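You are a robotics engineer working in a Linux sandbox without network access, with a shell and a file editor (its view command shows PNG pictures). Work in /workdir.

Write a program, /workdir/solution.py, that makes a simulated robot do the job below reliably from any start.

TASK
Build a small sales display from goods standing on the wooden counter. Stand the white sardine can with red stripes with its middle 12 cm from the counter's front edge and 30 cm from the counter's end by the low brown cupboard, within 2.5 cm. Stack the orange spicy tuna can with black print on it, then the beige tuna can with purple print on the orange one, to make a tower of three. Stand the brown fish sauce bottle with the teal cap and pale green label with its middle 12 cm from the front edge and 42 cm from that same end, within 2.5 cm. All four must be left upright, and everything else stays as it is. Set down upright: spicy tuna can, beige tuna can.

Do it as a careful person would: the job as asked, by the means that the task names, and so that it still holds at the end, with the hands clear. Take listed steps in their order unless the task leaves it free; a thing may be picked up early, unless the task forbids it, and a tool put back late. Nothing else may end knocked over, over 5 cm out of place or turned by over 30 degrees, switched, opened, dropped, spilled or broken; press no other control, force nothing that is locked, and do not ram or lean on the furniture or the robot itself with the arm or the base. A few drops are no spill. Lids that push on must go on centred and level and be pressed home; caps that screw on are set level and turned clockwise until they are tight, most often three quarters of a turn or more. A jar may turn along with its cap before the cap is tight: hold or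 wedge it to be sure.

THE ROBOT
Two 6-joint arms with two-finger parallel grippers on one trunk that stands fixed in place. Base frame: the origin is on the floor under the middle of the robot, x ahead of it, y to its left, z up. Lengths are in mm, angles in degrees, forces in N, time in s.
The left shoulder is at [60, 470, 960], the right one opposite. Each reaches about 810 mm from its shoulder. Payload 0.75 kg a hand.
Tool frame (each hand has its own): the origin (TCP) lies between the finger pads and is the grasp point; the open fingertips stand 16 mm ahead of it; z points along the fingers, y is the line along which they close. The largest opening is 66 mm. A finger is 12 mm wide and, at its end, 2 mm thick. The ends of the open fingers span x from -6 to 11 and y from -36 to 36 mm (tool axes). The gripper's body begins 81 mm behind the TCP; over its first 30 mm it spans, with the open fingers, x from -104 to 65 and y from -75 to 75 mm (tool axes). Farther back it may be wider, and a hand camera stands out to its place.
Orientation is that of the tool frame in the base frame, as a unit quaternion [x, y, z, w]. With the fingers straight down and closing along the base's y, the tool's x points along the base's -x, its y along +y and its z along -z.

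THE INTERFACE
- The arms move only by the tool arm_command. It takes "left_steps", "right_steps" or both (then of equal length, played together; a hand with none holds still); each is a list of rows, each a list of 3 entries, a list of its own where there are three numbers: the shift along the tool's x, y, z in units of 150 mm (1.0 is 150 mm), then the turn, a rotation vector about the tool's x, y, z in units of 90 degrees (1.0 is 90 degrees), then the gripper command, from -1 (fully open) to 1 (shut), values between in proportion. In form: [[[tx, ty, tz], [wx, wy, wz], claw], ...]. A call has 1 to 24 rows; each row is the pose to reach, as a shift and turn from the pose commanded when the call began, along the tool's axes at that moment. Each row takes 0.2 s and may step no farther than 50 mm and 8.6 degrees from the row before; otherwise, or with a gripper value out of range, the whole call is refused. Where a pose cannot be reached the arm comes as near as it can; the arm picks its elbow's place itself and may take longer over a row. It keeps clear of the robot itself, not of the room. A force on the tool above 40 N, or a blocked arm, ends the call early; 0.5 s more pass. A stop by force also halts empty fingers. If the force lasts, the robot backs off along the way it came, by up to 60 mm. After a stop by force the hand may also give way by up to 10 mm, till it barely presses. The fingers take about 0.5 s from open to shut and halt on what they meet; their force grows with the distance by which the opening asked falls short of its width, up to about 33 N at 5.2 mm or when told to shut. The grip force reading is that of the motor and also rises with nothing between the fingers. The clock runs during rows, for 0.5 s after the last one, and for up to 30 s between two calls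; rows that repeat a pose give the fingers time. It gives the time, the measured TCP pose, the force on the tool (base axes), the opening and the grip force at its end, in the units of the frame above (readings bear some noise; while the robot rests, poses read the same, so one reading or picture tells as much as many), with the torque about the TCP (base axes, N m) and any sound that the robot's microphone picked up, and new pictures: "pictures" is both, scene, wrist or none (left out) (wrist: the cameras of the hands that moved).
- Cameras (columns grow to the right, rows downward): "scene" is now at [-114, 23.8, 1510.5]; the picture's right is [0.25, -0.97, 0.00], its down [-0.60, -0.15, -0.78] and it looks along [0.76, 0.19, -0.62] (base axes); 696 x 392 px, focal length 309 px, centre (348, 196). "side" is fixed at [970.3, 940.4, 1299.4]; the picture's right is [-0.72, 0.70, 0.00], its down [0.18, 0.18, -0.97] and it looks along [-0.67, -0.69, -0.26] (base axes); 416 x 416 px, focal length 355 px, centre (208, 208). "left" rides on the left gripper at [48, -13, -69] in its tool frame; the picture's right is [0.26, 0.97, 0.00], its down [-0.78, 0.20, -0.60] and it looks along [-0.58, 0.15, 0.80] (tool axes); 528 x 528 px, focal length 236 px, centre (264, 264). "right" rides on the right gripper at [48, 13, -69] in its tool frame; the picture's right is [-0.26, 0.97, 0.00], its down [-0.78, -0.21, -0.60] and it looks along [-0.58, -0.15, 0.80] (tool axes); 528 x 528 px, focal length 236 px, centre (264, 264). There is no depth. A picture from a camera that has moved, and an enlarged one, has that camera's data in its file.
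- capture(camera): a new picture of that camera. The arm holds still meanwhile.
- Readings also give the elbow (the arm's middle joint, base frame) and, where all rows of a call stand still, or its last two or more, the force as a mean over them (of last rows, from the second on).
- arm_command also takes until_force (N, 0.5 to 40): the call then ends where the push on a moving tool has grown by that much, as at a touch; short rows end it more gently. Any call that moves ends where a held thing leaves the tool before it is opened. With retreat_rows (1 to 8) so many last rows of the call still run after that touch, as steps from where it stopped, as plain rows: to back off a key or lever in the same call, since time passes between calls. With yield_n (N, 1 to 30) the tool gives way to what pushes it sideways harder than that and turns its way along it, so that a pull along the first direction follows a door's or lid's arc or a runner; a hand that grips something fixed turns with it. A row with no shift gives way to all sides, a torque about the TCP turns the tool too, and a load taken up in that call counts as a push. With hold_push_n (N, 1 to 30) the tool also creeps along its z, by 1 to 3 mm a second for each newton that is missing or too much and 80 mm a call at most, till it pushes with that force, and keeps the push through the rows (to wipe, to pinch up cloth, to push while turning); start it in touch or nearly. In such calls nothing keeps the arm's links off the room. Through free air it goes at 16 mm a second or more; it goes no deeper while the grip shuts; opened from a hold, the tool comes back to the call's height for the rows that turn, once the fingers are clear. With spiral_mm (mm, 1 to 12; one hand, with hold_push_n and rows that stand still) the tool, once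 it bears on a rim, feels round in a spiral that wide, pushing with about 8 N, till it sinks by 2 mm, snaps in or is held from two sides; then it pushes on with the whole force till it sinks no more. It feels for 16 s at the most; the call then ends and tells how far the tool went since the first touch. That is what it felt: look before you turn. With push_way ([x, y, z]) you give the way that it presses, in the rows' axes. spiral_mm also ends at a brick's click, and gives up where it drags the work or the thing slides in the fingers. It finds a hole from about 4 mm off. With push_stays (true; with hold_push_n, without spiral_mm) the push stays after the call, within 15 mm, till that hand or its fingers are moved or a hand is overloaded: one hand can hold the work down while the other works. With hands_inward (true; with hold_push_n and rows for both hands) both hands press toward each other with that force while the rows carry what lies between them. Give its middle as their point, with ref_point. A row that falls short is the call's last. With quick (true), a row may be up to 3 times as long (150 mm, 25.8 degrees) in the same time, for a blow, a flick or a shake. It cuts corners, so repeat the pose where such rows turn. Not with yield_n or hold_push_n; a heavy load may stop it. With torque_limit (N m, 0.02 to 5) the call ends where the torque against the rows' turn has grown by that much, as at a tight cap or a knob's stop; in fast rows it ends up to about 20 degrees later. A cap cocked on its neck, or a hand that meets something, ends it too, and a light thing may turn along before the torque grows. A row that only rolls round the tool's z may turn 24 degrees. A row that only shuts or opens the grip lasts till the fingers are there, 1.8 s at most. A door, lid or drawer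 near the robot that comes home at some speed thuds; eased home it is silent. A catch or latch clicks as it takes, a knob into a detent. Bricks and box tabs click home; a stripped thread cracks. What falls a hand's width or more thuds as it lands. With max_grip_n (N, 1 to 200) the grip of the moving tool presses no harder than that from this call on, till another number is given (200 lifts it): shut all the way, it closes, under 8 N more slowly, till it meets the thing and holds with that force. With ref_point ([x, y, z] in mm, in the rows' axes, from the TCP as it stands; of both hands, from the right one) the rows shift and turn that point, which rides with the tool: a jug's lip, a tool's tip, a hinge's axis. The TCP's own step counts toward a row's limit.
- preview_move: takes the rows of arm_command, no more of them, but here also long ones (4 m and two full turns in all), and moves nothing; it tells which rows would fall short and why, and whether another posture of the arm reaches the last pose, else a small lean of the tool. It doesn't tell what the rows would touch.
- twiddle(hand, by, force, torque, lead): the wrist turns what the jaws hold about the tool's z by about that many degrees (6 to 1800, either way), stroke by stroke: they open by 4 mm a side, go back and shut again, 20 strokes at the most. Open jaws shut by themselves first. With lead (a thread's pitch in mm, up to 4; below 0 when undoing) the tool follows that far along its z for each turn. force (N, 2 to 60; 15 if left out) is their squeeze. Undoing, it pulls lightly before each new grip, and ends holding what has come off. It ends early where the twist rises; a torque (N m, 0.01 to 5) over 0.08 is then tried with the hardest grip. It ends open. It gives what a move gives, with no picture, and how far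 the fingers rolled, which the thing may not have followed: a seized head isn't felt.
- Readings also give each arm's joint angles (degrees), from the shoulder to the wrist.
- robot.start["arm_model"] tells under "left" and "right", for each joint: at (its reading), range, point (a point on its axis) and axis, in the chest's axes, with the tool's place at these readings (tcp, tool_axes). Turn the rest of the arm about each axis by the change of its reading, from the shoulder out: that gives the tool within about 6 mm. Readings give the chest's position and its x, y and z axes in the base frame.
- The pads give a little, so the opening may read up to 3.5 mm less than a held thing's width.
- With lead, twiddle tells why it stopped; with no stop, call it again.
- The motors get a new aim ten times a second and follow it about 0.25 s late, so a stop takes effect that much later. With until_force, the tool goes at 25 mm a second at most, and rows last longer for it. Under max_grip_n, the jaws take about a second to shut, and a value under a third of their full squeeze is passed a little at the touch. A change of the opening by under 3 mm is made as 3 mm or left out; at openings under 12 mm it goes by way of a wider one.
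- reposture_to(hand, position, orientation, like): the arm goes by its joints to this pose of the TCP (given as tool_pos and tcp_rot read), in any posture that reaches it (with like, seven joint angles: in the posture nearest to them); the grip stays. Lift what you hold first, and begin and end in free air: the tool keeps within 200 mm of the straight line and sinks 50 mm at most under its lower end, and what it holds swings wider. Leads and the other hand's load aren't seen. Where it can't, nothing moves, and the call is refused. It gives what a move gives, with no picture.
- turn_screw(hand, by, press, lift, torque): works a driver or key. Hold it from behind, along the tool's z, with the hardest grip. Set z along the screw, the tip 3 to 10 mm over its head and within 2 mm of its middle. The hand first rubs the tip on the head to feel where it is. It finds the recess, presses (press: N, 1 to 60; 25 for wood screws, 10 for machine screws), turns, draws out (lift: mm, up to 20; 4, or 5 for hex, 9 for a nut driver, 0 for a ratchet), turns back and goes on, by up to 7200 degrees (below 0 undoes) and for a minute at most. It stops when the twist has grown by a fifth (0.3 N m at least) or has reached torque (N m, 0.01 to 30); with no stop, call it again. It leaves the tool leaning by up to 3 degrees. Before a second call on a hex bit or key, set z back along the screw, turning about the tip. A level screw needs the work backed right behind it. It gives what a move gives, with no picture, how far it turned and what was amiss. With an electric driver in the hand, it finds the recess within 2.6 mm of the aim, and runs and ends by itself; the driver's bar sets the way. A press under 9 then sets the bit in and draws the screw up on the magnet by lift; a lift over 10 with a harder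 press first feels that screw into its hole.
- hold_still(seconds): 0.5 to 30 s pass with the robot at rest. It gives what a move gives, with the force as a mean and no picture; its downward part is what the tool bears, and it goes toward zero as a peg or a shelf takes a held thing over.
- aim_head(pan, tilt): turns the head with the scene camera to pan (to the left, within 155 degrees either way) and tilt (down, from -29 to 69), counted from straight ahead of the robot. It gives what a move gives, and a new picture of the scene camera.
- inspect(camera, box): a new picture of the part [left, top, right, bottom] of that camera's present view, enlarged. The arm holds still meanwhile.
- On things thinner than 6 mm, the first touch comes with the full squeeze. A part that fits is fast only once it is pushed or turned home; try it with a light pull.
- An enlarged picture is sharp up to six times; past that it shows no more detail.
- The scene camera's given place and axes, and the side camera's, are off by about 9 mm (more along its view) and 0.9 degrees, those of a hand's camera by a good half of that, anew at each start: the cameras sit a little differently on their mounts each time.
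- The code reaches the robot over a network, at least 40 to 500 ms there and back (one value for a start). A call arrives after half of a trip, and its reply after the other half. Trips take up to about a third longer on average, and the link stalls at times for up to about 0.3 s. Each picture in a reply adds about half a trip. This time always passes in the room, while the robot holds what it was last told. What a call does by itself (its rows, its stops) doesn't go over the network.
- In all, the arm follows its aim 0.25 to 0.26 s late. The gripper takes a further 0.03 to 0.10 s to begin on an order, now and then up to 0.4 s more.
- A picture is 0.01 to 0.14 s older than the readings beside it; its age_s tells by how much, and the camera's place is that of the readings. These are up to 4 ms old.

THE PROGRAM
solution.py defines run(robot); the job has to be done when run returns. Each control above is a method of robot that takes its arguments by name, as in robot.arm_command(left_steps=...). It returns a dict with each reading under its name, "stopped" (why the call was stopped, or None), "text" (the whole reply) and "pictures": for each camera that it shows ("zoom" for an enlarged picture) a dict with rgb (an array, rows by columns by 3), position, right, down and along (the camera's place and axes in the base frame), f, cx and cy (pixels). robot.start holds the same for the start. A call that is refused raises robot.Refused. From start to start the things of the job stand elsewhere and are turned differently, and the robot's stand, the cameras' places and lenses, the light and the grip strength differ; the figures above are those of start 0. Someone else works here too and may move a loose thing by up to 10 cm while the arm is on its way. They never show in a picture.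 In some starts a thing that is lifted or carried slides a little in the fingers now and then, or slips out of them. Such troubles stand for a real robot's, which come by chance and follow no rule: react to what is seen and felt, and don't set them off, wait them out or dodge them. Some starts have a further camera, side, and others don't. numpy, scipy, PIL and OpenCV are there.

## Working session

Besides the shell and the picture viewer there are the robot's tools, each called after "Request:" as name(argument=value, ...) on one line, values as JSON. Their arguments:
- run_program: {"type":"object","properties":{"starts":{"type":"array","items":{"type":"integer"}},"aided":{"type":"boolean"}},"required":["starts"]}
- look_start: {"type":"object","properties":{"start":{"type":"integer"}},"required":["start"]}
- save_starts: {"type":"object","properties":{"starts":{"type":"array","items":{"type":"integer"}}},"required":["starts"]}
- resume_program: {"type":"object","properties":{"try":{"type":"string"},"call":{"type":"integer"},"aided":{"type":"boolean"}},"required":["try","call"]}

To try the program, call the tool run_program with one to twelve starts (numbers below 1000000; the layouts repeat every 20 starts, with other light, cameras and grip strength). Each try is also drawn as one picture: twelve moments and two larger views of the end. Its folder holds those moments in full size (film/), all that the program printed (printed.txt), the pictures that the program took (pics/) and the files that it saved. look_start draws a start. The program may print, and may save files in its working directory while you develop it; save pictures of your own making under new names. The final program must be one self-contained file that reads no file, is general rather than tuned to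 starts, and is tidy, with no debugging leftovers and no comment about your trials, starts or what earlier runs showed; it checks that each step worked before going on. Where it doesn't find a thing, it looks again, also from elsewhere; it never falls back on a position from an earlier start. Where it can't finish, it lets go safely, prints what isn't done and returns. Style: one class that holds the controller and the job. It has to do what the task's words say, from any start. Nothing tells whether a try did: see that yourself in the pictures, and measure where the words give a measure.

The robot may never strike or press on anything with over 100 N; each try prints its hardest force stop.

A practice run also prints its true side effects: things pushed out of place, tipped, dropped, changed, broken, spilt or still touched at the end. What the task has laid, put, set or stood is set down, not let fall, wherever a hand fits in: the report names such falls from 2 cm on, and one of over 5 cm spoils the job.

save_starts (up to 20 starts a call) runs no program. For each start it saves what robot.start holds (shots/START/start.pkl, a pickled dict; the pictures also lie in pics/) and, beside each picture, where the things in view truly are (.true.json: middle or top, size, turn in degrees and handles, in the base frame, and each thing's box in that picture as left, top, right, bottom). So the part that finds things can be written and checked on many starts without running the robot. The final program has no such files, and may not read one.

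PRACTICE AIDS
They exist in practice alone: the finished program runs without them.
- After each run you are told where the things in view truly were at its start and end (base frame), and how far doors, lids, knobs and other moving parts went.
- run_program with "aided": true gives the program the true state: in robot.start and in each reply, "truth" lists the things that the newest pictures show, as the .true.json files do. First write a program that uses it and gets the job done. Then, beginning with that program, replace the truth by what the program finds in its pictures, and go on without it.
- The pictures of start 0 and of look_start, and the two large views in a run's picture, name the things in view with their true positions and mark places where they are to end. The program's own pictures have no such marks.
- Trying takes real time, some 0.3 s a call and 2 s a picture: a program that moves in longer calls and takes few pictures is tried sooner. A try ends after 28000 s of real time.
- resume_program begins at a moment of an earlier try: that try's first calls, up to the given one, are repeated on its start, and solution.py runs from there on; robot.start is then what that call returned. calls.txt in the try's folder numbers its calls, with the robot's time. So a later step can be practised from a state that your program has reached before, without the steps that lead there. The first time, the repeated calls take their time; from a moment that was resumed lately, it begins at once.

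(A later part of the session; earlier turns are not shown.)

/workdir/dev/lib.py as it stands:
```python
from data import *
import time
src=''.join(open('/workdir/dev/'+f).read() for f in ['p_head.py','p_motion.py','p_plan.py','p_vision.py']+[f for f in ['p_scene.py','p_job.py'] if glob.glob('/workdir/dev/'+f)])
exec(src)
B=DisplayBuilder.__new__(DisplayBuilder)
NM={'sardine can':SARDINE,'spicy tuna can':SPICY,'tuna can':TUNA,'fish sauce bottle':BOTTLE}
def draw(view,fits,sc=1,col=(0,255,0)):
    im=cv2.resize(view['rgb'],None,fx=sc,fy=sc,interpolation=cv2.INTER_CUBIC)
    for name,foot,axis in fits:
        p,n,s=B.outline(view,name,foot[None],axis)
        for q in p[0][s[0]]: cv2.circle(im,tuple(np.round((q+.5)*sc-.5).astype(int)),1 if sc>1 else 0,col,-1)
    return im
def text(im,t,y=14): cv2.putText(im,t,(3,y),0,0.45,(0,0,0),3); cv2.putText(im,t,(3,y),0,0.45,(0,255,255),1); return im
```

Request:
run_program(starts=[0,1,2,4,5,7,9,10,12,14])

```text
start 0: the program ran to its end; ended at 229 s after 156 calls; force stops 0; side effects: none; picture: runs/009_start0/film.png
truly, at the start (base frame, mm): sardine can middle [588.0, 199.0, 888.0], turned -134.0 degrees; counter front top [505.0, -319.0, 845.0], turned -90.0 degrees; spicy tuna can middle [460.0, 222.0, 889.0], turned -88.0 degrees; tuna can middle [578.0, -66.0, 889.0], turned -64.0 degrees; fish sauce bottle middle [532.0, -252.0, 930.0], turned -107.0 degrees; fish sauce cap middle [532.0, -252.0, 1011.0], turned -107.0 degrees
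truly, at the end (base frame, mm): sardine can middle [493.0, 47.0, 888.0], turned -122.0 degrees; counter front top [505.0, -319.0, 845.0], turned -90.0 degrees; spicy tuna can middle [491.0, 47.0, 975.0], turned -100.0 degrees; tuna can middle [488.0, 50.0, 1063.0], turned -36.0 degrees; fish sauce bottle middle [497.0, -63.0, 930.0], turned -92.0 degrees; fish sauce cap middle [497.0, -63.0, 1011.0], turned -92.0 degrees; refill bottle cap middle [700.0, -225.0, 1033.0], turned -90.0 degrees
truly, parts that move: top counter drawer slides from 0 (shut) to 475 (open) mm: 0 at the start, 0 to 0 on the way, 0 at the end; ink pad lid turns from 0 (shut) to 180 (open) degrees: 180 at the start, 180 to 180 on the way, 180 at the end; second counter drawer slides from 0 (shut) to 475 (open) mm: 0 at the start, 0 to 0 on the way, 0 at the end

start 1: the program ran to its end; ended at 313 s after 172 calls; force stops 0; side effects: none; picture: runs/009_start1/film.png
truly, at the start (base frame, mm): sardine can middle [485.0, 122.0, 888.0], turned 88.0 degrees; counter front top [455.0, -319.0, 845.0], turned -90.0 degrees; spicy tuna can middle [376.0, 153.0, 889.0], turned 99.0 degrees; tuna can middle [505.0, -152.0, 889.0], turned 170.0 degrees; fish sauce bottle middle [405.0, -221.0, 930.0], turned -128.0 degrees; fish sauce cap middle [405.0, -221.0, 1011.0], turned -128.0 degrees; refill bottle cap middle [650.0, -225.0, 1033.0], turned -90.0 degrees; credit slip pad middle [655.0, 120.0, 849.0], turned -93.0 degrees; coin middle [625.0, -10.0, 846.0], turned -90.0 degrees; empty refill bottle middle [650.0, -225.0, 942.0], turned -90.0 degrees
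truly, at the end (base frame, mm): sardine can middle [453.0, 48.0, 888.0], turned 87.0 degrees; counter front top [455.0, -319.0, 845.0], turned -90.0 degrees; spicy tuna can middle [453.0, 50.0, 975.0], turned 90.0 degrees; tuna can middle [452.0, 50.0, 1063.0], turned 179.0 degrees; fish sauce bottle middle [452.0, -75.0, 930.0], turned -115.0 degrees; refill bottle cap middle [650.0, -225.0, 1033.0], turned -90.0 degrees; fish sauce cap middle [452.0, -75.0, 1011.0], turned -115.0 degrees; empty refill bottle middle [650.0, -225.0, 942.0], turned -90.0 degrees
truly, parts that move: top counter drawer slides from 0 (shut) to 475 (open) mm: 0 at the start, 0 to 0 on the way, 0 at the end; second counter drawer slides from 0 (shut) to 475 (open) mm: 0 at the start, 0 to 0 on the way, 0 at the end; ink pad lid turns from 0 (shut) to 180 (open) degrees: 180 at the start, 180 to 180 on the way, 180 at the end; kitchen scale tare button slides from 0 (shut) to 2 (open) mm: -0 at the start, -0 to -0 on the way, -0 at the end; left counter cupboard door turns from 0 (shut) to 108 (open) degrees: 0 at the start, 0 to 0 on the way, 0 at the end

start 2: the program ran to its end; ended at 143 s after 80 calls; force stops 0; side effects: none; picture: runs/009_start2/film.png
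truly, at the start (base frame, mm): sardine can middle [487.0, 185.0, 888.0], turned -138.0 degrees; counter front top [405.0, -269.0, 845.0], turned -90.0 degrees; spicy tuna can middle [364.0, 214.0, 889.0], turned 63.0 degrees; tuna can middle [460.0, -140.0, 889.0], turned 118.0 degrees; fish sauce bottle middle [352.0, -163.0, 930.0], turned 7.0 degrees; fish sauce cap middle [352.0, -163.0, 1011.0], turned 7.0 degrees; refill bottle cap middle [600.0, -175.0, 1033.0], turned -90.0 degrees; empty refill bottle middle [600.0, -175.0, 942.0], turned -90.0 degrees; credit slip pad middle [605.0, 170.0, 849.0], turned -93.0 degrees; coin middle [575.0, 40.0, 846.0], turned -90.0 degrees; credit slip middle [600.0, -78.0, 846.0], its own corners [[535.0, -114.0, 845.0], [662.0, -118.0, 845.0], [665.0, -42.0, 845.0], [538.0, -38.0, 845.0]], 100% lying open; calculator middle [630.0, 320.0, 855.0], turned -86.0 degrees; coin middle [630.0, 0.0, 846.0], turned -40.0 degrees; top counter drawer middle [539.0, 138.0, 731.0], slid to 0.0 (shut 0.0, open 475.0)
truly, at the end (base frame, mm): sardine can middle [397.0, 97.0, 888.0], turned -123.0 degrees; counter front top [405.0, -269.0, 845.0], turned -90.0 degrees; spicy tuna can middle [396.0, 95.0, 975.0], turned 68.0 degrees; tuna can middle [460.0, -140.0, 889.0], turned 118.0 degrees; fish sauce bottle middle [352.0, -163.0, 930.0], turned 7.0 degrees; fish sauce cap middle [352.0, -163.0, 1011.0], turned 7.0 degrees; refill bottle cap middle [600.0, -175.0, 1033.0], turned -90.0 degrees; empty refill bottle middle [600.0, -175.0, 942.0], turned -90.0 degrees; kitchen scale tare button middle [569.0, -505.0, 864.0], slid to -0.0 (shut 0.0, open 2.0); soy sauce cap middle [580.0, -715.0, 1033.0], turned -160.0 degrees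; calculator middle [630.0, 320.0, 855.0], turned -86.0 degrees
truly, parts that move: top counter drawer slides from 0 (shut) to 475 (open) mm: 0 at the start, 0 to 0 on the way, 0 at the end; kitchen scale tare button slides from 0 (shut) to 2 (open) mm: -0 at the start, -0 to -0 on the way, -0 at the end; ink pad lid turns from 0 (shut) to 180 (open) degrees: 180 at the start, 180 to 180 on the way, 180 at the end; second counter drawer slides from 0 (shut) to 475 (open) mm: 0 at the start, 0 to 0 on the way, 0 at the end

start 4: the program ran to its end; ended at 274 s after 166 calls; force stops 0; side effects: none; picture: runs/009_start4/film.png
truly, at the start (base frame, mm): sardine can middle [527.0, 214.0, 888.0], turned 108.0 degrees; counter front top [455.0, -269.0, 845.0], turned -90.0 degrees; spicy tuna can middle [420.0, 235.0, 889.0], turned -16.0 degrees; tuna can middle [505.0, -168.0, 889.0], turned 157.0 degrees; fish sauce bottle middle [407.0, -207.0, 930.0], turned 79.0 degrees; fish sauce cap middle [407.0, -207.0, 1011.0], turned 79.0 degrees; refill bottle cap middle [650.0, -175.0, 1033.0], turned -90.0 degrees; coin middle [625.0, 40.0, 846.0], turned -90.0 degrees; credit slip pad middle [655.0, 170.0, 849.0], turned -93.0 degrees; empty refill bottle middle [650.0, -175.0, 942.0], turned -90.0 degrees; credit slip middle [650.0, -78.0, 846.0], its own corners [[585.0, -114.0, 845.0], [712.0, -118.0, 845.0], [715.0, -42.0, 845.0], [588.0, -38.0, 845.0]], 100% lying open
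truly, at the end (base frame, mm): sardine can middle [450.0, 101.0, 888.0], turned 124.0 degrees; counter front top [455.0, -269.0, 845.0], turned -90.0 degrees; spicy tuna can middle [448.0, 102.0, 975.0], turned -25.0 degrees; tuna can middle [447.0, 101.0, 1063.0], turned -166.0 degrees; fish sauce bottle middle [449.0, -15.0, 930.0], turned 90.0 degrees; refill bottle cap middle [650.0, -175.0, 1033.0], turned -90.0 degrees; fish sauce cap middle [449.0, -15.0, 1011.0], turned 90.0 degrees; empty refill bottle middle [650.0, -175.0, 942.0], turned -90.0 degrees
truly, parts that move: kitchen scale tare button slides from 0 (shut) to 2 (open) mm: -0 at the start, -0 to -0 on the way, -0 at the end; top counter drawer slides from 0 (shut) to 475 (open) mm: 0 at the start, 0 to 0 on the way, 0 at the end; ink pad lid turns from 0 (shut) to 180 (open) degrees: 180 at the start, 180 to 180 on the way, 180 at the end; second counter drawer slides from 0 (shut) to 475 (open) mm: 0 at the start, 0 to 0 on the way, 0 at the end

start 5: the program ran to its end; ended at 219 s after 137 calls; force stops 0; side effects: none; picture: runs/009_start5/film.png
truly, at the start (base frame, mm): sardine can middle [497.0, 197.0, 888.0], turned -53.0 degrees; counter front top [405.0, -319.0, 845.0], turned -90.0 degrees; spicy tuna can middle [371.0, 207.0, 889.0], turned 79.0 degrees; tuna can middle [476.0, -104.0, 889.0], turned 35.0 degrees; fish sauce bottle middle [336.0, -257.0, 930.0], turned -53.0 degrees; fish sauce cap middle [336.0, -257.0, 1011.0], turned -53.0 degrees; refill bottle cap middle [600.0, -225.0, 1033.0], turned -90.0 degrees; empty refill bottle middle [600.0, -225.0, 942.0], turned -90.0 degrees; coin middle [575.0, -10.0, 846.0], turned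 -90.0 degrees; credit slip middle [600.0, -128.0, 846.0], its own corners [[535.0, -164.0, 845.0], [662.0, -168.0, 845.0], [665.0, -92.0, 845.0], [538.0, -88.0, 845.0]], 100% lying open; credit slip pad middle [605.0, 120.0, 849.0], turned -93.0 degrees; coin middle [630.0, -50.0, 846.0], turned -40.0 degrees
truly, at the end (base frame, mm): sardine can middle [401.0, 50.0, 888.0], turned -61.0 degrees; counter front top [405.0, -319.0, 845.0], turned -90.0 degrees; spicy tuna can middle [404.0, 53.0, 975.0], turned 70.0 degrees; tuna can middle [403.0, 55.0, 1063.0], turned 80.0 degrees; fish sauce bottle middle [396.0, -69.0, 930.0], turned -40.0 degrees; refill bottle cap middle [600.0, -225.0, 1033.0], turned -90.0 degrees; fish sauce cap middle [396.0, -69.0, 1011.0], turned -40.0 degrees; empty refill bottle middle [600.0, -225.0, 942.0], turned -90.0 degrees
truly, parts that move: kitchen scale tare button slides from 0 (shut) to 2 (open) mm: -0 at the start, -0 to -0 on the way, -0 at the end; top counter drawer slides from 0 (shut) to 475 (open) mm: 0 at the start, 0 to 0 on the way, 0 at the end; ink pad lid turns from 0 (shut) to 180 (open) degrees: 180 at the start, 180 to 180 on the way, 180 at the end; second counter drawer slides from 0 (shut) to 475 (open) mm: 0 at the start, 0 to 0 on the way, 0 at the end; left counter cupboard door turns from 0 (shut) to 108 (open) degrees: 0 at the start, 0 to 0 on the way, 0 at the end

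start 7: the program ran to its end; ended at 259 s after 159 calls; force stops 0; side effects: none; picture: runs/009_start7/film.png
truly, at the start (base frame, mm): sardine can middle [506.0, 207.0, 888.0], turned 0.0 degrees; counter front top [455.0, -269.0, 845.0], turned -90.0 degrees; spicy tuna can middle [383.0, 208.0, 889.0], turned 54.0 degrees; tuna can middle [503.0, -219.0, 889.0], turned -87.0 degrees; fish sauce bottle middle [410.0, -149.0, 930.0], turned 14.0 degrees; fish sauce cap middle [410.0, -149.0, 1011.0], turned 14.0 degrees; refill bottle cap middle [650.0, -175.0, 1033.0], turned -90.0 degrees; empty refill bottle middle [650.0, -175.0, 942.0], turned -90.0 degrees; coin middle [625.0, 40.0, 846.0], turned -90.0 degrees; credit slip pad middle [655.0, 170.0, 849.0], turned -93.0 degrees; credit slip middle [650.0, -78.0, 846.0], its own corners [[585.0, -114.0, 845.0], [712.0, -118.0, 845.0], [715.0, -42.0, 845.0], [588.0, -38.0, 845.0]], 100% lying open
truly, at the end (base frame, mm): sardine can middle [455.0, 109.0, 888.0], turned 32.0 degrees; counter front top [455.0, -269.0, 845.0], turned -90.0 degrees; spicy tuna can middle [454.0, 110.0, 975.0], turned 51.0 degrees; tuna can middle [454.0, 113.0, 1063.0], turned -114.0 degrees; fish sauce bottle middle [459.0, -16.0, 930.0], turned 19.0 degrees; refill bottle cap middle [650.0, -175.0, 1033.0], turned -90.0 degrees; fish sauce cap middle [459.0, -16.0, 1011.0], turned 19.0 degrees; empty refill bottle middle [650.0, -175.0, 942.0], turned -90.0 degrees; kitchen scale tare button middle [619.0, -505.0, 864.0], slid to -0.0 (shut 0.0, open 2.0)
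truly, parts that move: kitchen scale tare button slides from 0 (shut) to 2 (open) mm: -0 at the start, -0 to -0 on the way, -0 at the end; top counter drawer slides from 0 (shut) to 475 (open) mm: 0 at the start, 0 to 0 on the way, 0 at the end; ink pad lid turns from 0 (shut) to 180 (open) degrees: 180 at the start, 180 to 180 on the way, 180 at the end; second counter drawer slides from 0 (shut) to 475 (open) mm: 0 at the start, 0 to 0 on the way, 0 at the end

start 9: the program ran to its end; ended at 132 s after 83 calls; force stops 0; side effects: none; picture: runs/009_start9/film.png
truly, at the start (base frame, mm): sardine can middle [520.0, 165.0, 888.0], turned -114.0 degrees; counter front top [455.0, -319.0, 845.0], turned -90.0 degrees; spicy tuna can middle [405.0, 188.0, 889.0], turned -2.0 degrees; tuna can middle [510.0, -185.0, 889.0], turned 79.0 degrees; fish sauce bottle middle [413.0, -205.0, 930.0], turned -79.0 degrees; fish sauce cap middle [413.0, -205.0, 1011.0], turned -79.0 degrees; refill bottle cap middle [650.0, -225.0, 1033.0], turned -90.0 degrees; empty refill bottle middle [650.0, -225.0, 942.0], turned -90.0 degrees; credit slip pad middle [655.0, 120.0, 849.0], turned -93.0 degrees; coin middle [625.0, -10.0, 846.0], turned -90.0 degrees
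truly, at the end (base frame, mm): sardine can middle [452.0, 49.0, 888.0], turned -112.0 degrees; counter front top [455.0, -319.0, 845.0], turned -90.0 degrees; spicy tuna can middle [449.0, 47.0, 975.0], turned -8.0 degrees; tuna can middle [510.0, -185.0, 889.0], turned 79.0 degrees; fish sauce bottle middle [413.0, -205.0, 930.0], turned -79.0 degrees; fish sauce cap middle [413.0, -205.0, 1011.0], turned -79.0 degrees; refill bottle cap middle [650.0, -225.0, 1033.0], turned -90.0 degrees; empty refill bottle middle [650.0, -225.0, 942.0], turned -90.0 degrees
truly, parts that move: top counter drawer slides from 0 (shut) to 475 (open) mm: 0 at the start, 0 to 0 on the way, 0 at the end; ink pad lid turns from 0 (shut) to 180 (open) degrees: 180 at the start, 180 to 180 on the way, 180 at the end; second counter drawer slides from 0 (shut) to 475 (open) mm: 0 at the start, 0 to 0 on the way, 0 at the end

start 10: the program ran to its end; ended at 330 s after 220 calls; force stops 0; side effects: none; picture: runs/009_start10/film.png
truly, at the start (base frame, mm): sardine can middle [499.0, 168.0, 888.0], turned -63.0 degrees; counter front top [455.0, -319.0, 845.0], turned -90.0 degrees; spicy tuna can middle [374.0, 205.0, 889.0], turned 173.0 degrees; tuna can middle [490.0, -173.0, 889.0], turned 119.0 degrees; fish sauce bottle middle [387.0, -223.0, 930.0], turned 129.0 degrees; fish sauce cap middle [387.0, -223.0, 1011.0], turned 129.0 degrees; refill bottle cap middle [650.0, -225.0, 1033.0], turned -90.0 degrees; credit slip pad middle [655.0, 120.0, 849.0], turned -93.0 degrees; empty refill bottle middle [650.0, -225.0, 942.0], turned -90.0 degrees; coin middle [625.0, -10.0, 846.0], turned -90.0 degrees
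truly, at the end (base frame, mm): sardine can middle [450.0, 47.0, 888.0], turned -75.0 degrees; counter front top [455.0, -319.0, 845.0], turned -90.0 degrees; spicy tuna can middle [452.0, 49.0, 975.0], turned 174.0 degrees; tuna can middle [449.0, 52.0, 1063.0], turned 119.0 degrees; fish sauce bottle middle [440.0, -66.0, 930.0], turned 137.0 degrees; refill bottle cap middle [650.0, -225.0, 1033.0], turned -90.0 degrees; fish sauce cap middle [440.0, -66.0, 1011.0], turned 137.0 degrees; empty refill bottle middle [650.0, -225.0, 942.0], turned -90.0 degrees
truly, parts that move: top counter drawer slides from 0 (shut) to 475 (open) mm: 0 at the start, 0 to 0 on the way, 0 at the end; ink pad lid turns from 0 (shut) to 180 (open) degrees: 180 at the start, 180 to 180 on the way, 180 at the end; second counter drawer slides from 0 (shut) to 475 (open) mm: 0 at the start, 0 to 0 on the way, 0 at the end; kitchen scale tare button slides from 0 (shut) to 2 (open) mm: -0 at the start, -0 to -0 on the way, -0 at the end

start 12: the program ran to its end; ended at 253 s after 174 calls; force stops 0; side effects: none; picture: runs/009_start12/film.png
truly, at the start (base frame, mm): sardine can middle [481.0, 258.0, 888.0], turned 111.0 degrees; counter front top [405.0, -269.0, 845.0], turned -90.0 degrees; spicy tuna can middle [333.0, 267.0, 889.0], turned 2.0 degrees; tuna can middle [457.0, -171.0, 889.0], turned 56.0 degrees; fish sauce bottle middle [350.0, -179.0, 930.0], turned -98.0 degrees; fish sauce cap middle [350.0, -179.0, 1011.0], turned -98.0 degrees; refill bottle cap middle [600.0, -175.0, 1033.0], turned -90.0 degrees; empty refill bottle middle [600.0, -175.0, 942.0], turned -90.0 degrees; credit slip pad middle [605.0, 170.0, 849.0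], turned -93.0 degrees; coin middle [575.0, 40.0, 846.0], turned -90.0 degrees; calculator middle [630.0, 320.0, 855.0], turned -86.0 degrees; credit slip middle [600.0, -78.0, 846.0], its own corners [[535.0, -114.0, 845.0], [662.0, -118.0, 845.0], [665.0, -42.0, 845.0], [538.0, -38.0, 845.0]], 100% lying open; coin middle [630.0, 0.0, 846.0], turned -40.0 degrees
truly, at the end (base frame, mm): sardine can middle [398.0, 100.0, 888.0], turned 84.0 degrees; counter front top [405.0, -269.0, 845.0], turned -90.0 degrees; spicy tuna can middle [398.0, 100.0, 975.0], turned 9.0 degrees; tuna can middle [399.0, 99.0, 1063.0], turned 92.0 degrees; fish sauce bottle middle [404.0, -20.0, 930.0], turned -90.0 degrees; refill bottle cap middle [600.0, -175.0, 1033.0], turned -90.0 degrees; fish sauce cap middle [404.0, -20.0, 1011.0], turned -90.0 degrees; empty refill bottle middle [600.0, -175.0, 942.0], turned -90.0 degrees; kitchen scale tare button middle [569.0, -505.0, 864.0], slid to -0.0 (shut 0.0, open 2.0); calculator middle [630.0, 320.0, 855.0], turned -86.0 degrees; soy sauce cap middle [580.0, -715.0, 1033.0], turned -160.0 degrees
truly, parts that move: kitchen scale tare button slides from 0 (shut) to 2 (open) mm: -0 at the start, -0 to -0 on the way, -0 at the end; top counter drawer slides from 0 (shut) to 475 (open) mm: 0 at the start, 0 to 0 on the way, 0 at the end; ink pad lid turns from 0 (shut) to 180 (open) degrees: 180 at the start, 180 to 180 on the way, 180 at the end; second counter drawer slides from 0 (shut) to 475 (open) mm: 0 at the start, 0 to 0 on the way, 0 at the end

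start 14: the program ran to its end; ended at 157 s after 82 calls; force stops 0; side effects: none; picture: runs/009_start14/film.png
truly, at the start (base frame, mm): sardine can middle [529.0, 227.0, 888.0], turned -140.0 degrees; counter front top [505.0, -269.0, 845.0], turned -90.0 degrees; spicy tuna can middle [416.0, 215.0, 889.0], turned -80.0 degrees; tuna can middle [553.0, -219.0, 889.0], turned -6.0 degrees; fish sauce bottle middle [468.0, -164.0, 930.0], turned -139.0 degrees; fish sauce cap middle [468.0, -164.0, 1011.0], turned -139.0 degrees; refill bottle cap middle [700.0, -175.0, 1033.0], turned -90.0 degrees
truly, at the end (base frame, mm): sardine can middle [502.0, 101.0, 888.0], turned -122.0 degrees; counter front top [505.0, -269.0, 845.0], turned -90.0 degrees; spicy tuna can middle [502.0, 100.0, 975.0], turned -83.0 degrees; tuna can middle [553.0, -219.0, 889.0], turned -6.0 degrees; fish sauce bottle middle [468.0, -164.0, 930.0], turned -139.0 degrees; fish sauce cap middle [468.0, -164.0, 1011.0], turned -139.0 degrees; refill bottle cap middle [700.0, -175.0, 1033.0], turned -90.0 degrees
truly, parts that move: top counter drawer slides from 0 (shut) to 475 (open) mm: 0 at the start, 0 to 0 on the way, 0 at the end; ink pad lid turns from 0 (shut) to 180 (open) degrees: 180 at the start, 180 to 180 on the way, 180 at the end; second counter drawer slides from 0 (shut) to 475 (open) mm: 0 at the start, 0 to 0 on the way, 0 at the end
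```

```bash
cd /workdir/runs; for s in 2 9 14; do echo == $s; tail -22 009_start$s/out.txt | cut -c1-220; done
```

```text
== 2
108 #62 stack 0.73 0.68 miss [  0.6   0.8 -44.9] lean [ 2.  -0.1] gap 43.9 [-9.0, 12.7, -6.8]
114 #64 stack 0.71 0.68 miss [  2.5  -1.9 -13.8] lean [ 0.2 -0.7] gap 13.5 [1.5, -1.3, 5.6]
117 #66 stack 0.67 0.68 miss [ 2.   1.5 -1.9] lean [ 0.  -1.3] gap 1.3 [-8.7, 9.7, -0.3]
117 #66 done True 52.9
128 #70 go left 276 None
136 #72 go right 589 None
136 #73 head spicy tuna can 0.66 [394.6  96.1 929. ] True [ 30.2 -20.9]
136 #74 head fish sauce bottle 0.68 [ 349.9 -163.6  849. ] True [-63.4  31. ]
136 #75 head sardine can 0.79 [392.   96.9 848. ] False [-0.2  4.3]
136 #76 head beige tuna can 0.75 [ 458.8 -139.5  848. ] True [ 9.  -7.7]
136 #78 head sardine can 0.38 [ 545.3 -160.9  853.1] True [-7.3 13.6]
136 #79 head sardine can 0.37 [570.  -64.  834.8] True [-26.2  34.8]
136 #80 head sardine can 0.34 [ 582.1 -171.5  855.5] True [-14.3  18.7]
136 #80 state spicy [116.5 303.4  86. ] fish  [ 73.2 563.2   0. ] beige [181.9 540.2   0. ]
Traceback (most recent call last):
  File "solution.py", line 1286, in run
    DisplayBuilder(r).build()
    ~~~~~~~~~~~~~~~~~~~~~~~^^
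  File "solution.py", line 1258, in build
    raise RuntimeError(f"the {name} is not to be seen")
RuntimeError: the sardine can is not to be seen

== 9
103 #66 stack 0.71 0.69 miss [ -2.2  -0.7 -45.9] lean [ 0.3 -0.6] gap 45.6 [-13.9, 17.5, -9.4]
108 #68 stack 0.7 0.67 miss [ -1.6   3.  -17. ] lean [-0.1  0.2] gap 16.9 [2.6, -2.3, 5.3]
112 #70 stack 0.61 0.66 miss [ 1.6  3.7 -1.1] lean [-0.5  0.2] gap 0.8 [7.9, -10.4, 14.9]
112 #70 done True 53.1
122 #74 go left 321 None
126 #75 go right 395 None
126 #76 head spicy tuna can 0.65 [458.2  45.8 928.2] True [ 31.2 -21.3]
126 #77 head fish sauce bottle 0.73 [ 415.3 -205.2  846.9] True [-60.7  29.8]
126 #78 head sardine can 0.81 [455.7  47.9 847.9] False [2.8 0.9]
126 #79 head beige tuna can 0.76 [ 513.4 -186.1  845.8] True [ 9.5 -7.2]
126 #81 head sardine can 0.38 [ 599.7 -212.5  850.1] True [-11.4  15.7]
126 #82 head sardine can 0.38 [ 598.1 -211.8  851.7] True [-11.4  16.6]
126 #83 head sardine can 0.36 [ 629.7 -219.7  858.2] True [-13.6  17.8]
126 #83 state spicy [119.7 302.5  86. ] fish  [ 83.6 554.2   0. ] beige [180.5 534.    0. ]
Traceback (most recent call last):
  File "solution.py", line 1286, in run
    DisplayBuilder(r).build()
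    ~~~~~~~~~~~~~~~~~~~~~~~^^
  File "solution.py", line 1258, in build
    raise RuntimeError(f"the {name} is not to be seen")
RuntimeError: the sardine can is not to be seen

== 14
125 #65 stack 0.65 0.62 miss [-0.   1.1 -2. ] lean [ 0.3 -0.8] gap 1.6 [-16.0, 12.9, -4.6]
128 #67 stack 0.62 0.64 miss [-1.5  0.9 -4.1] lean [ 0.2 -0.7] gap 3.7 [2.6, -1.0, -10.9]
131 #69 stack 0.68 0.63 miss [ -3.    1.7 -13.2] lean [-0.3  0.1] gap 13.0 [1.1, -2.0, -11.0]
134 #71 stack 0.66 0.61 miss [ 0.3 -1.7 -6.1] lean [ 0.  -0.6] gap 5.8 [1.2, -0.8, 4.2]
138 #73 stack 0.63 0.64 miss [ 1.4  0.5 -1.8] lean [-0.1 -0.7] gap 1.5 [-14.3, 12.3, -2.2]
138 #73 done True 53.3
148 #77 go left 288 None
153 #78 go right 434 None
153 #79 head spicy tuna can 0.71 [498.3 102.9 930. ] True [ 28.  -16.9]
153 #80 head fish sauce bottle 0.68 [ 460.8 -160.6  848.3] True [-63.5  33.7]
153 #81 head sardine can 0.73 [495.5 104.  846.6] True [-7.8 16.1]
153 #82 head beige tuna can 0.67 [ 562.5 -221.4  831.7] True [11.  -5.8]
153 #82 state spicy [123.4 301.   86. ] fish  [ 88.9 565.1   0. ] sardi [123.2 299.6   0. ] beige [173.4 620.8   0. ]
153 #82 direct None detour None
Traceback (most recent call last):
  File "solution.py", line 1286, in run
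    DisplayBuilder(r).build()
    ~~~~~~~~~~~~~~~~~~~~~~~^^
  File "solution.py", line 1261, in build
    raise RuntimeError(f"no arm gets the {name} to its place")
RuntimeError: no arm gets the beige tuna can to its place
```

```bash
cd /workdir/runs; cat 009_start10/out.txt | cut -c1-200
```

```text
8 #4 mount left [-2.6  6.4  2.1] [-0.   0.2  0.  -0.2]
17 #8 mount right [-3.1 -0.2  6.3] [-0.1 -0.5  0.1  0.5]
18 #11 head fish sauce bottle 0.69 [ 395.  -227.5  853. ] True [-66.6  32.7]
18 #12 head spicy tuna can 0.73 [389.  201.2 842.3] True [ 30.5 -20.4]
18 #13 head sardine can 0.76 [516.  164.6 842.4] True [-8.5 17.1]
18 #14 head beige tuna can 0.72 [ 506.1 -179.7  844.9] True [ 7.6 -6.1]
18 #14 sinks [-8.   2.7  2.6  0.1]
18 #14 state fish  [ 58.6 576.7   0. ] spicy [ 44.8 144.9   0. ] sardi [171.8 182.3   0. ] beige [163.4 526.6   0. ]
18 #14 transfer sardine can left 6.6 pitch 55 swing -15 0 to [120.8 300.3   0. ]
28 #15 go left 225 None
28 #16 look left sardine can 150.0 0.56 miss [ 40.2 -14.  174.5] lean [-1.1  0.1 -0. ] jump [-19.3   7.8 -14.3]
31 #18 look left sardine can 75.0 0.56 miss [-3.8 -0.6 68.8] lean [-0.2 -0.2 -0. ] jump [ 1.9 -2.2  6.3]
35 #22 look left sardine can 36.0 0.69 miss [-2.8  2.3 35.5] lean [ 2.2 -1.9 -0.1] jump [-0.4  1.9 -0.7]
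38 #24 look left sardine can 0.0 0.65 miss [-1.6  1.9 -0.4] lean [ 2.1 -1.8 -0.1] jump [ 2.5 -0.4  1.9]
40 #26 grip 53.1 30.5 0.65 [32.  -0.7 42.6] [-34.9   0.7 -45.5]
42 #28 load 1.51 grip 52.7 swing [0. 0. 0.] 53.1
42 #28 carry (172, [[517.0, 119.0, 919.0], [450.0, 52.0, 919.0]])
47 #30 load 1.11 grip 89.2 swing [-2.8  0.   2.3] 52.5
52 #33 lower [-0.4 -0.3 11.5] [-9.3, 10.1, -0.3] None
53 #34 lower [-0.3  0.2  6.3] [-6.8, 8.6, 0.1] None
55 #35 lower [-4.4 -1.8 -1.5] [-7.0, 8.9, 1.7] None
56 #36 lower [-3.3 -3.  -1.6] [-5.8, 3.2, 6.6] None
56 #36 done True 52.5
66 #40 go left 349 None
66 #41 head spicy tuna can 0.75 [388.6 201.1 844.3] True [ 29.7 -19.2]
66 #42 head fish sauce bottle 0.68 [ 398.  -228.8  850. ] True [-65.3  32.5]
66 #43 head sardine can 0.76 [457.1  32.6 843.7] True [-7.9 15.6]
66 #44 head beige tuna can 0.73 [ 507.2 -179.9  845. ] True [ 7.7 -5.8]
66 #44 state spicy [ 44.9 144.9   0. ] fish  [ 58.5 576.5   0. ] sardi [112.6 313.7   0. ] beige [163.4 526.5   0. ]
66 #44 transfer sardine can right 0.1 pitch 50 swing 1 1 to [120.8 300.3   0. ]
72 #45 go right 389 None
72 #46 look right sardine can 150.0 0.6 miss [ 12.2   5.4 157.2] lean [ 4.  -2.6 -0.2] jump [-6.8  0.6  9.4]
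75 #48 look right sardine can 75.0 0.59 miss [-0.6 -6.7 63.7] lean [ 3.  -3.9 -0.2] jump [ 0.9 -9.6  2.6]
80 #53 look right sardine can 36.0 0.6 miss [-3.3 -0.9 35.3] lean [ 3.1 -4.2 -0.2] jump [ 1.8 -0.8  1.1]
84 #56 look right sardine can 0.0 0.58 miss [-0.7 -0.8 -0.2] lean [ 2.7 -4.3 -0.2] jump [ 0.3 -1.3 -0.3]
86 #58 grip 53.1 30.1 0.32 [32.8  0.  42.5] [-35.3   0.1 -45.1]
88 #60 load 1.45 grip 54.3 swing [-1.   0.   0.8] 53.1
88 #60 carry (16, [[453.0, 45.0, 931.0]])
91 #62 load 1.46 grip 53.6 swing [ 0.8  0.  -0.6] 53.1
97 #66 lower [-1.   0.1  7. ] [-13.8, -17.5, -2.2] None
99 #67 lower [ 2.1 -0.9  4.7] [-0.5, 0.9, 4.1] None
100 #68 lower [ 1.7 -1.   1.6] [5.6, 4.5, 10.9] None
102 #69 lower [ 1.6 -1.3  1.2] [6.9, 5.1, 13.6] None
102 #69 done True 53.1
111 #73 go right 439 None
111 #74 head spicy tuna can 0.76 [388.9 201.1 843.6] True [ 30.2 -19.7]
111 #75 head fish sauce bottle 0.68 [ 398.5 -228.8  849.5] True [-65.4  32.9]
111 #76 head sardine can 0.72 [467.3  43.  842.9] True [-7.7 15. ]
111 #77 head beige tuna can 0.73 [ 505.2 -179.6  847.2] True [ 7.4 -5.9]
111 #77 state spicy [ 44.8 145.    0. ] fish  [ 58.5 576.4   0. ] sardi [122.  303.4   0. ] beige [163.6 526.7   0. ]
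111 #77 transfer spicy tuna can left 8.2 pitch 50 swing -15 0 to [122.  303.4  86. ]
118 #78 go right 396 None
118 #79 watch sardine can 0.56 [447.7  40.5 836. ] [ 4.1 -3.4]
122 #80 go left 208 None
122 #81 look left spicy tuna can 150.0 0.71 miss [ 21.3  -9.1 172.9] lean [ 1.7 -2.5 -0.1] jump [-11.8  -0.8  -7.1]
125 #83 look left spicy tuna can 75.0 0.74 miss [-9.5  4.  72.8] lean [ 2.1 -1.8 -0.1] jump [ 4.8 -4.7  5.2]
129 #86 look left spicy tuna can 36.0 0.73 miss [-5.1  1.6 33.5] lean [ 2.  -1.2 -0. ] jump [ 2.  -2.   2.8]
131 #88 look left spicy tuna can 0.0 0.56 miss [-9.6  1.3 -5.7] lean [ 2.4 -0.4 -0.1] jump [ 3.1 -1.7  8. ]
133 #90 look left spicy tuna can 0.0 0.57 miss [ 0.6  1.  -0.6] lean [ 1.9 -0.3 -0. ] jump [ 0.4  0.2 -0.3]
136 #92 grip 52.9 29.5 0.56 [39.7 -1.3 41. ] [-38.8   1.4 -42.2]
138 #94 load 1.44 grip 57.1 swing [0. 0. 0.] 52.9
138 #94 carry (814, [[444.0, 133.0, 930.0], [444.0, 133.0, 1026.0], [456.0, 52.0, 1026.0]])
142 #96 load 1.37 grip 57.2 swing [0. 0. 0.] 52.9
142 #96 carry (684, [[443.0, 132.0, 1000.0], [443.0, 132.0, 1000.0], [443.0, 132.0, 1026.0], [456.0, 52.0, 1026.0]])
147 #98 load 1.27 grip 59.2 swing [ 1.2  0.  -1.1] 53.1
147 #100 stack 0.71 0.59 miss [  4.6   2.7 -38.5] lean [-1.2  3.1] gap 37.0 [-12.4, 15.2, -8.0]
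151 #102 stack 0.69 0.58 miss [ -0.6   3.5 -17. ] lean [-0.1 -0.1] gap 17.0 [-14.2, 14.4, -6.5]
157 #107 stack 0.68 0.55 miss [ 2.   0.8 -9.7] lean [ 0.2 -1.2] gap 9.1 [12.6, -14.9, -1.8]
160 #109 stack 0.68 0.57 miss [ 1.2 -1.5 -4.7] lean [ 0.7 -1.8] gap 3.8 [-1.0, 0.3, 2.2]
162 #111 stack 0.68 0.58 miss [ 0.9 -2.5 -6.6] lean [ 1.1 -1.6] gap 5.7 [5.5, -6.9, -7.8]
164 #113 stack 0.67 0.57 miss [-0.3 -1.6 -2.6] lean [ 1. -2.] gap 1.5 [-12.7, 14.3, -4.5]
166 #115 stack 0.69 0.58 miss [-0.5 -0.6 -6.2] lean [ 0.5 -1.7] gap 5.4 [0.2, 0.3, -11.9]
168 #117 stack 0.66 0.56 miss [-0.2  1.5 -5.5] lean [ 0.3 -1.4] gap 4.9 [-7.1, 9.2, -1.2]
168 #117 done True 53.1
178 #121 go left 308 None
182 #122 go right 386 None
182 #123 head spicy tuna can 0.69 [465.3  43.8 932.8] True [ 30.4 -19.9]
182 #124 head fish sauce bottle 0.67 [ 398.3 -228.7  849.8] True [-65.2  33.5]
182 #125 head sardine can 0.72 [466.4  42.1 848.8] True [-5.2 12.8]
182 #126 head beige tuna can 0.71 [ 506.  -179.9  846.2] True [ 7.4 -5.7]
182 #126 state spicy [124.1 302.   86. ] fish  [ 58.5 576.4   0. ] sardi [126.8 303.8   0. ] beige [163.4 526.8   0. ]
182 #126 direct 40 detour 34
182 #126 transfer fish sauce bottle right 33.9 pitch 30 swing -14 -15 to [187.  730.5   0. ]
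195 #127 go right 242 None
195 #128 look right fish sauce bottle 150.0 0.62 miss [ 55.    7.1 154.4] lean [ 2.2 -4.  -0.2] jump [-19.1   2.2 -20.3]
198 #130 look right fish sauce bottle 75.0 0.62 miss [-15.6  -8.9  80.4] lean [ 1.9 -3.  -0.1] jump [ 12.5 -13.8   3. ]
201 #132 look right fish sauce bottle 36.0 0.55 miss [-9.9  1.6 36.1] lean [ 2.  -2.9 -0.1] jump [3.  1.  4.4]
203 #134 look right fish sauce bottle 0.0 0.54 miss [-5.1  2.7 -3.2] lean [ 2.6 -2.6 -0.1] jump [-1.7  1.1  2.9]
206 #136 grip 51.4 31.2 0.5 [57.  -0.2 29.8] [-50.3   0.6 -27.5]
208 #138 load 1.39 grip 64.3 swing [-0.2  0.   0.3] 51.4
208 #138 carry (470, [[521.0, -393.0, 935.0]])
212 #140 load 1.39 grip 64.1 swing [-0.2  0.   0.3] 51.4
216 #142 lower [-3.1 -1.6  2. ] [-2.9, -1.6, 1.8] None
217 #143 lower [-1.8  0.  -3.1] [-11.7, -5.3, 6.3] None
218 #144 lower [ 1.2  0.4 -3.1] [-13.1, -6.5, 10.3] None
218 #144 done True 51.4
228 #148 go right 267 None
228 #149 head spicy tuna can 0.7 [466.1  43.9 932. ] True [ 30.5 -20. ]
228 #150 head sardine can 0.77 [451.7  40.3 861.1] True [-7.  14.8]
228 #151 head beige tuna can 0.72 [ 507.1 -179.9  845.2] True [ 7.9 -5.7]
228 #152 head fish sauce bottle 0.69 [ 535.  -376.6  853. ] True [-62.4  32.5]
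228 #152 state spicy [123.8 302.   86. ] sardi [124.5 304.5   0. ] beige [163.4 526.6   0. ] fish  [199.4 728.3   0. ]
228 #152 transfer beige tuna can right 17.4 pitch 45 swing 15 1 to [123.8 302.  174. ]
233 #153 go left 266 None
233 #154 watch spicy tuna can 0.53 [445.5  45.1 923.7] [-1.  1.]
237 #155 go right 206 None
237 #156 look right beige tuna can 150.0 0.66 miss [ -5.9   3.5 172. ] lean [ 3.2 -2.3 -0.1] jump [ 6.3 19.8 14.9]
240 #158 look right beige tuna can 75.0 0.62 miss [ 6.3 -4.7 71.7] lean [ 2.8 -3.5 -0.2] jump [-2.1 -7.3 -4.8]
242 #160 look right beige tuna can 36.0 0.65 miss [ 0.1 -0.9 34.2] lean [ 1.3 -4.  -0.2] jump [ 0.8 -2.5 -1. ]
245 #162 look right beige tuna can 0.0 0.56 miss [-2.3 -0.1 -4.8] lean [ 1.  -4.1 -0.2] jump [-0.5 -1.6  4.4]
248 #164 grip 53.1 30.4 0.56 [36.3 -0.3 36.7] [-38.8   0.7 -42.2]
249 #166 load 1.52 grip 51.0 swing [ 0.5  0.  -0.4] 53.1
249 #166 carry (2103, [[458.0, -52.0, 931.0], [458.0, -52.0, 1118.0], [458.0, 43.0, 1118.0]])
253 #168 load 1.45 grip 51.4 swing [ 0.2  0.  -0.2] 53.1
253 #168 carry (1878, [[456.0, -48.0, 1092.0], [456.0, -48.0, 1092.0], [456.0, -48.0, 1118.0], [458.0, 43.0, 1118.0]])
260 #171 load 1.39 grip 51.9 swing [ 0.5  0.  -0.4] 53.1
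260 #173 stack 0.64 0.61 miss [ -6.1   8.7 -43.7] lean [ 0.4 -1.9] gap 42.8 [-18.4, -24.9, -16.2]
265 #175 stack 0.64 0.66 miss [ 3.1 -6.3 -7.1] lean [-0.9  1.7] gap 6.2 [7.9, 9.8, 7.1]
272 #181 stack 0.64 0.72 miss [ 1.  -0.5 -8.8] lean [-0.8  3.2] gap 7.3 [-6.5, -11.0, -5.9]
274 #183 stack 0.62 0.72 miss [ 1.3 -0.4 -1.6] lean [-0.9  2.8] gap 0.2 [9.1, 13.9, 13.3]
274 #183 done True 53.1
284 #187 go right 376 None
287 #188 go left 258 None
287 #189 head beige tuna can 0.63 [ 463.3   47.4 1019.6] True [ 6.6 -2.1]
287 #190 head spicy tuna can 0.71 [466.5  44.  931.7] True [ 32.5 -22.7]
287 #191 head sardine can 0.74 [451.7  40.4 861.2] True [-7.4 14.4]
287 #192 head fish sauce bottle 0.71 [ 532.  -375.1  856.3] True [-60.9  32.2]
287 #192 state beige [121.9 298.3 174. ] spicy [123.9 302.1  86. ] sardi [124.6 304.4   0. ] fish  [199.5 728.5   0. ]
287 #192 transfer fish sauce bottle right 5.9 pitch 30 swing 14 16 to [121.2 420.3   0. ]
293 #193 go right 216 None
293 #194 look right fish sauce bottle 150.0 0.55 miss [  7.1  -3.3 171.1] lean [ 1.1 -3.7 -0.1] jump [13.9  4.3 19.3]
296 #196 look right fish sauce bottle 75.0 0.55 miss [10.6  0.1 74.2] lean [ 0.9 -3.6 -0.1] jump [-4.8 -1.5 -8.8]
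300 #199 look right fish sauce bottle 36.0 0.57 miss [ 4.7  0.1 34.7] lean [ 0.6 -3.6 -0.1] jump [-1.8 -0.9 -2.2]
302 #201 look right fish sauce bottle 0.0 0.54 miss [ 5.4 -0.7  1.1] lean [ 0.6 -4.  -0.1] jump [-1.5  1.5 -7.4]
304 #203 grip 51.4 30.4 0.52 [66.  -0.4 37. ] [-49.    0.1 -29.6]
306 #205 load 1.46 grip 75.5 swing [ 0.2  0.  -0.3] 51.4
306 #205 carry (335, [[455.0, -75.0, 945.0], [455.0, -75.0, 954.0]])
312 #207 load 1.33 grip 75.3 swing [ 0.3  0.  -0.6] 51.4
316 #209 lower [-0.8 -0.3 12.5] [1.0, 1.4, 2.2] None
317 #210 lower [-2.6 -2.3  4.5] [-8.9, -8.0, 0.7] None
318 #211 lower [-2.1 -2.8 -3.4] [-10.6, -8.8, 0.6] None
320 #212 lower [-0.1 -0.4 -4.6] [-6.5, -6.0, 5.2] None
320 #212 done True 51.4
328 #216 go right 326 None
328 #217 head beige tuna can 0.61 [ 464.    47.7 1019.5] True [ 6.7 -1.9]
328 #218 head spicy tuna can 0.67 [466.9  44.  931.2] True [ 33.3 -23. ]
328 #219 head sardine can 0.71 [464.3  41.9 846.7] True [-8.9 15.5]
328 #220 head fish sauce bottle 0.66 [447.5 -71.2 854.6] True [-59.2  31.6]
328 #220 state beige [121.7 298.7 174. ] spicy [123.8 302.1  86. ] sardi [122.5 304.2   0. ] fish  [112.5 418.4   0. ]
```

```bash
cd /workdir/dev; python3 show.py 009_start2 'head sardine' /tmp/a.png 3 1.0 0 76; python3 show.py 009_start9 'head sardine' /tmp/b.png 3 1.0 0 79; python3 mont.py /tmp/c.png 1 1.0 /tmp/a.png /tmp/b.png; cat mont.py | head -20
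```

```text
3
3
import sys
from PIL import Image, ImageDraw
out,cols=sys.argv[1],int(sys.argv[2]); fs=sys.argv[3:]
sc=1.0
if fs[0].replace('.','').isdigit(): sc=float(fs[0]); fs=fs[1:]
ims=[Image.open(f).convert('RGB') for f in fs]
ims=[i.resize((int(i.width*sc),int(i.height*sc)),Image.LANCZOS) if sc!=1 else i for i in ims]
w=max(i.width for i in ims);h=max(i.height for i in ims)
W=Image.new('RGB',(w*cols,h*((len(ims)+cols-1)//cols)))
for j,(i,f) in enumerate(zip(ims,fs)):
    ImageDraw.Draw(i).text((3,3),f[-28:],fill=(0,255,255)); W.paste(i,((j%cols)*w,(j//cols)*h))
W.save(out)
```

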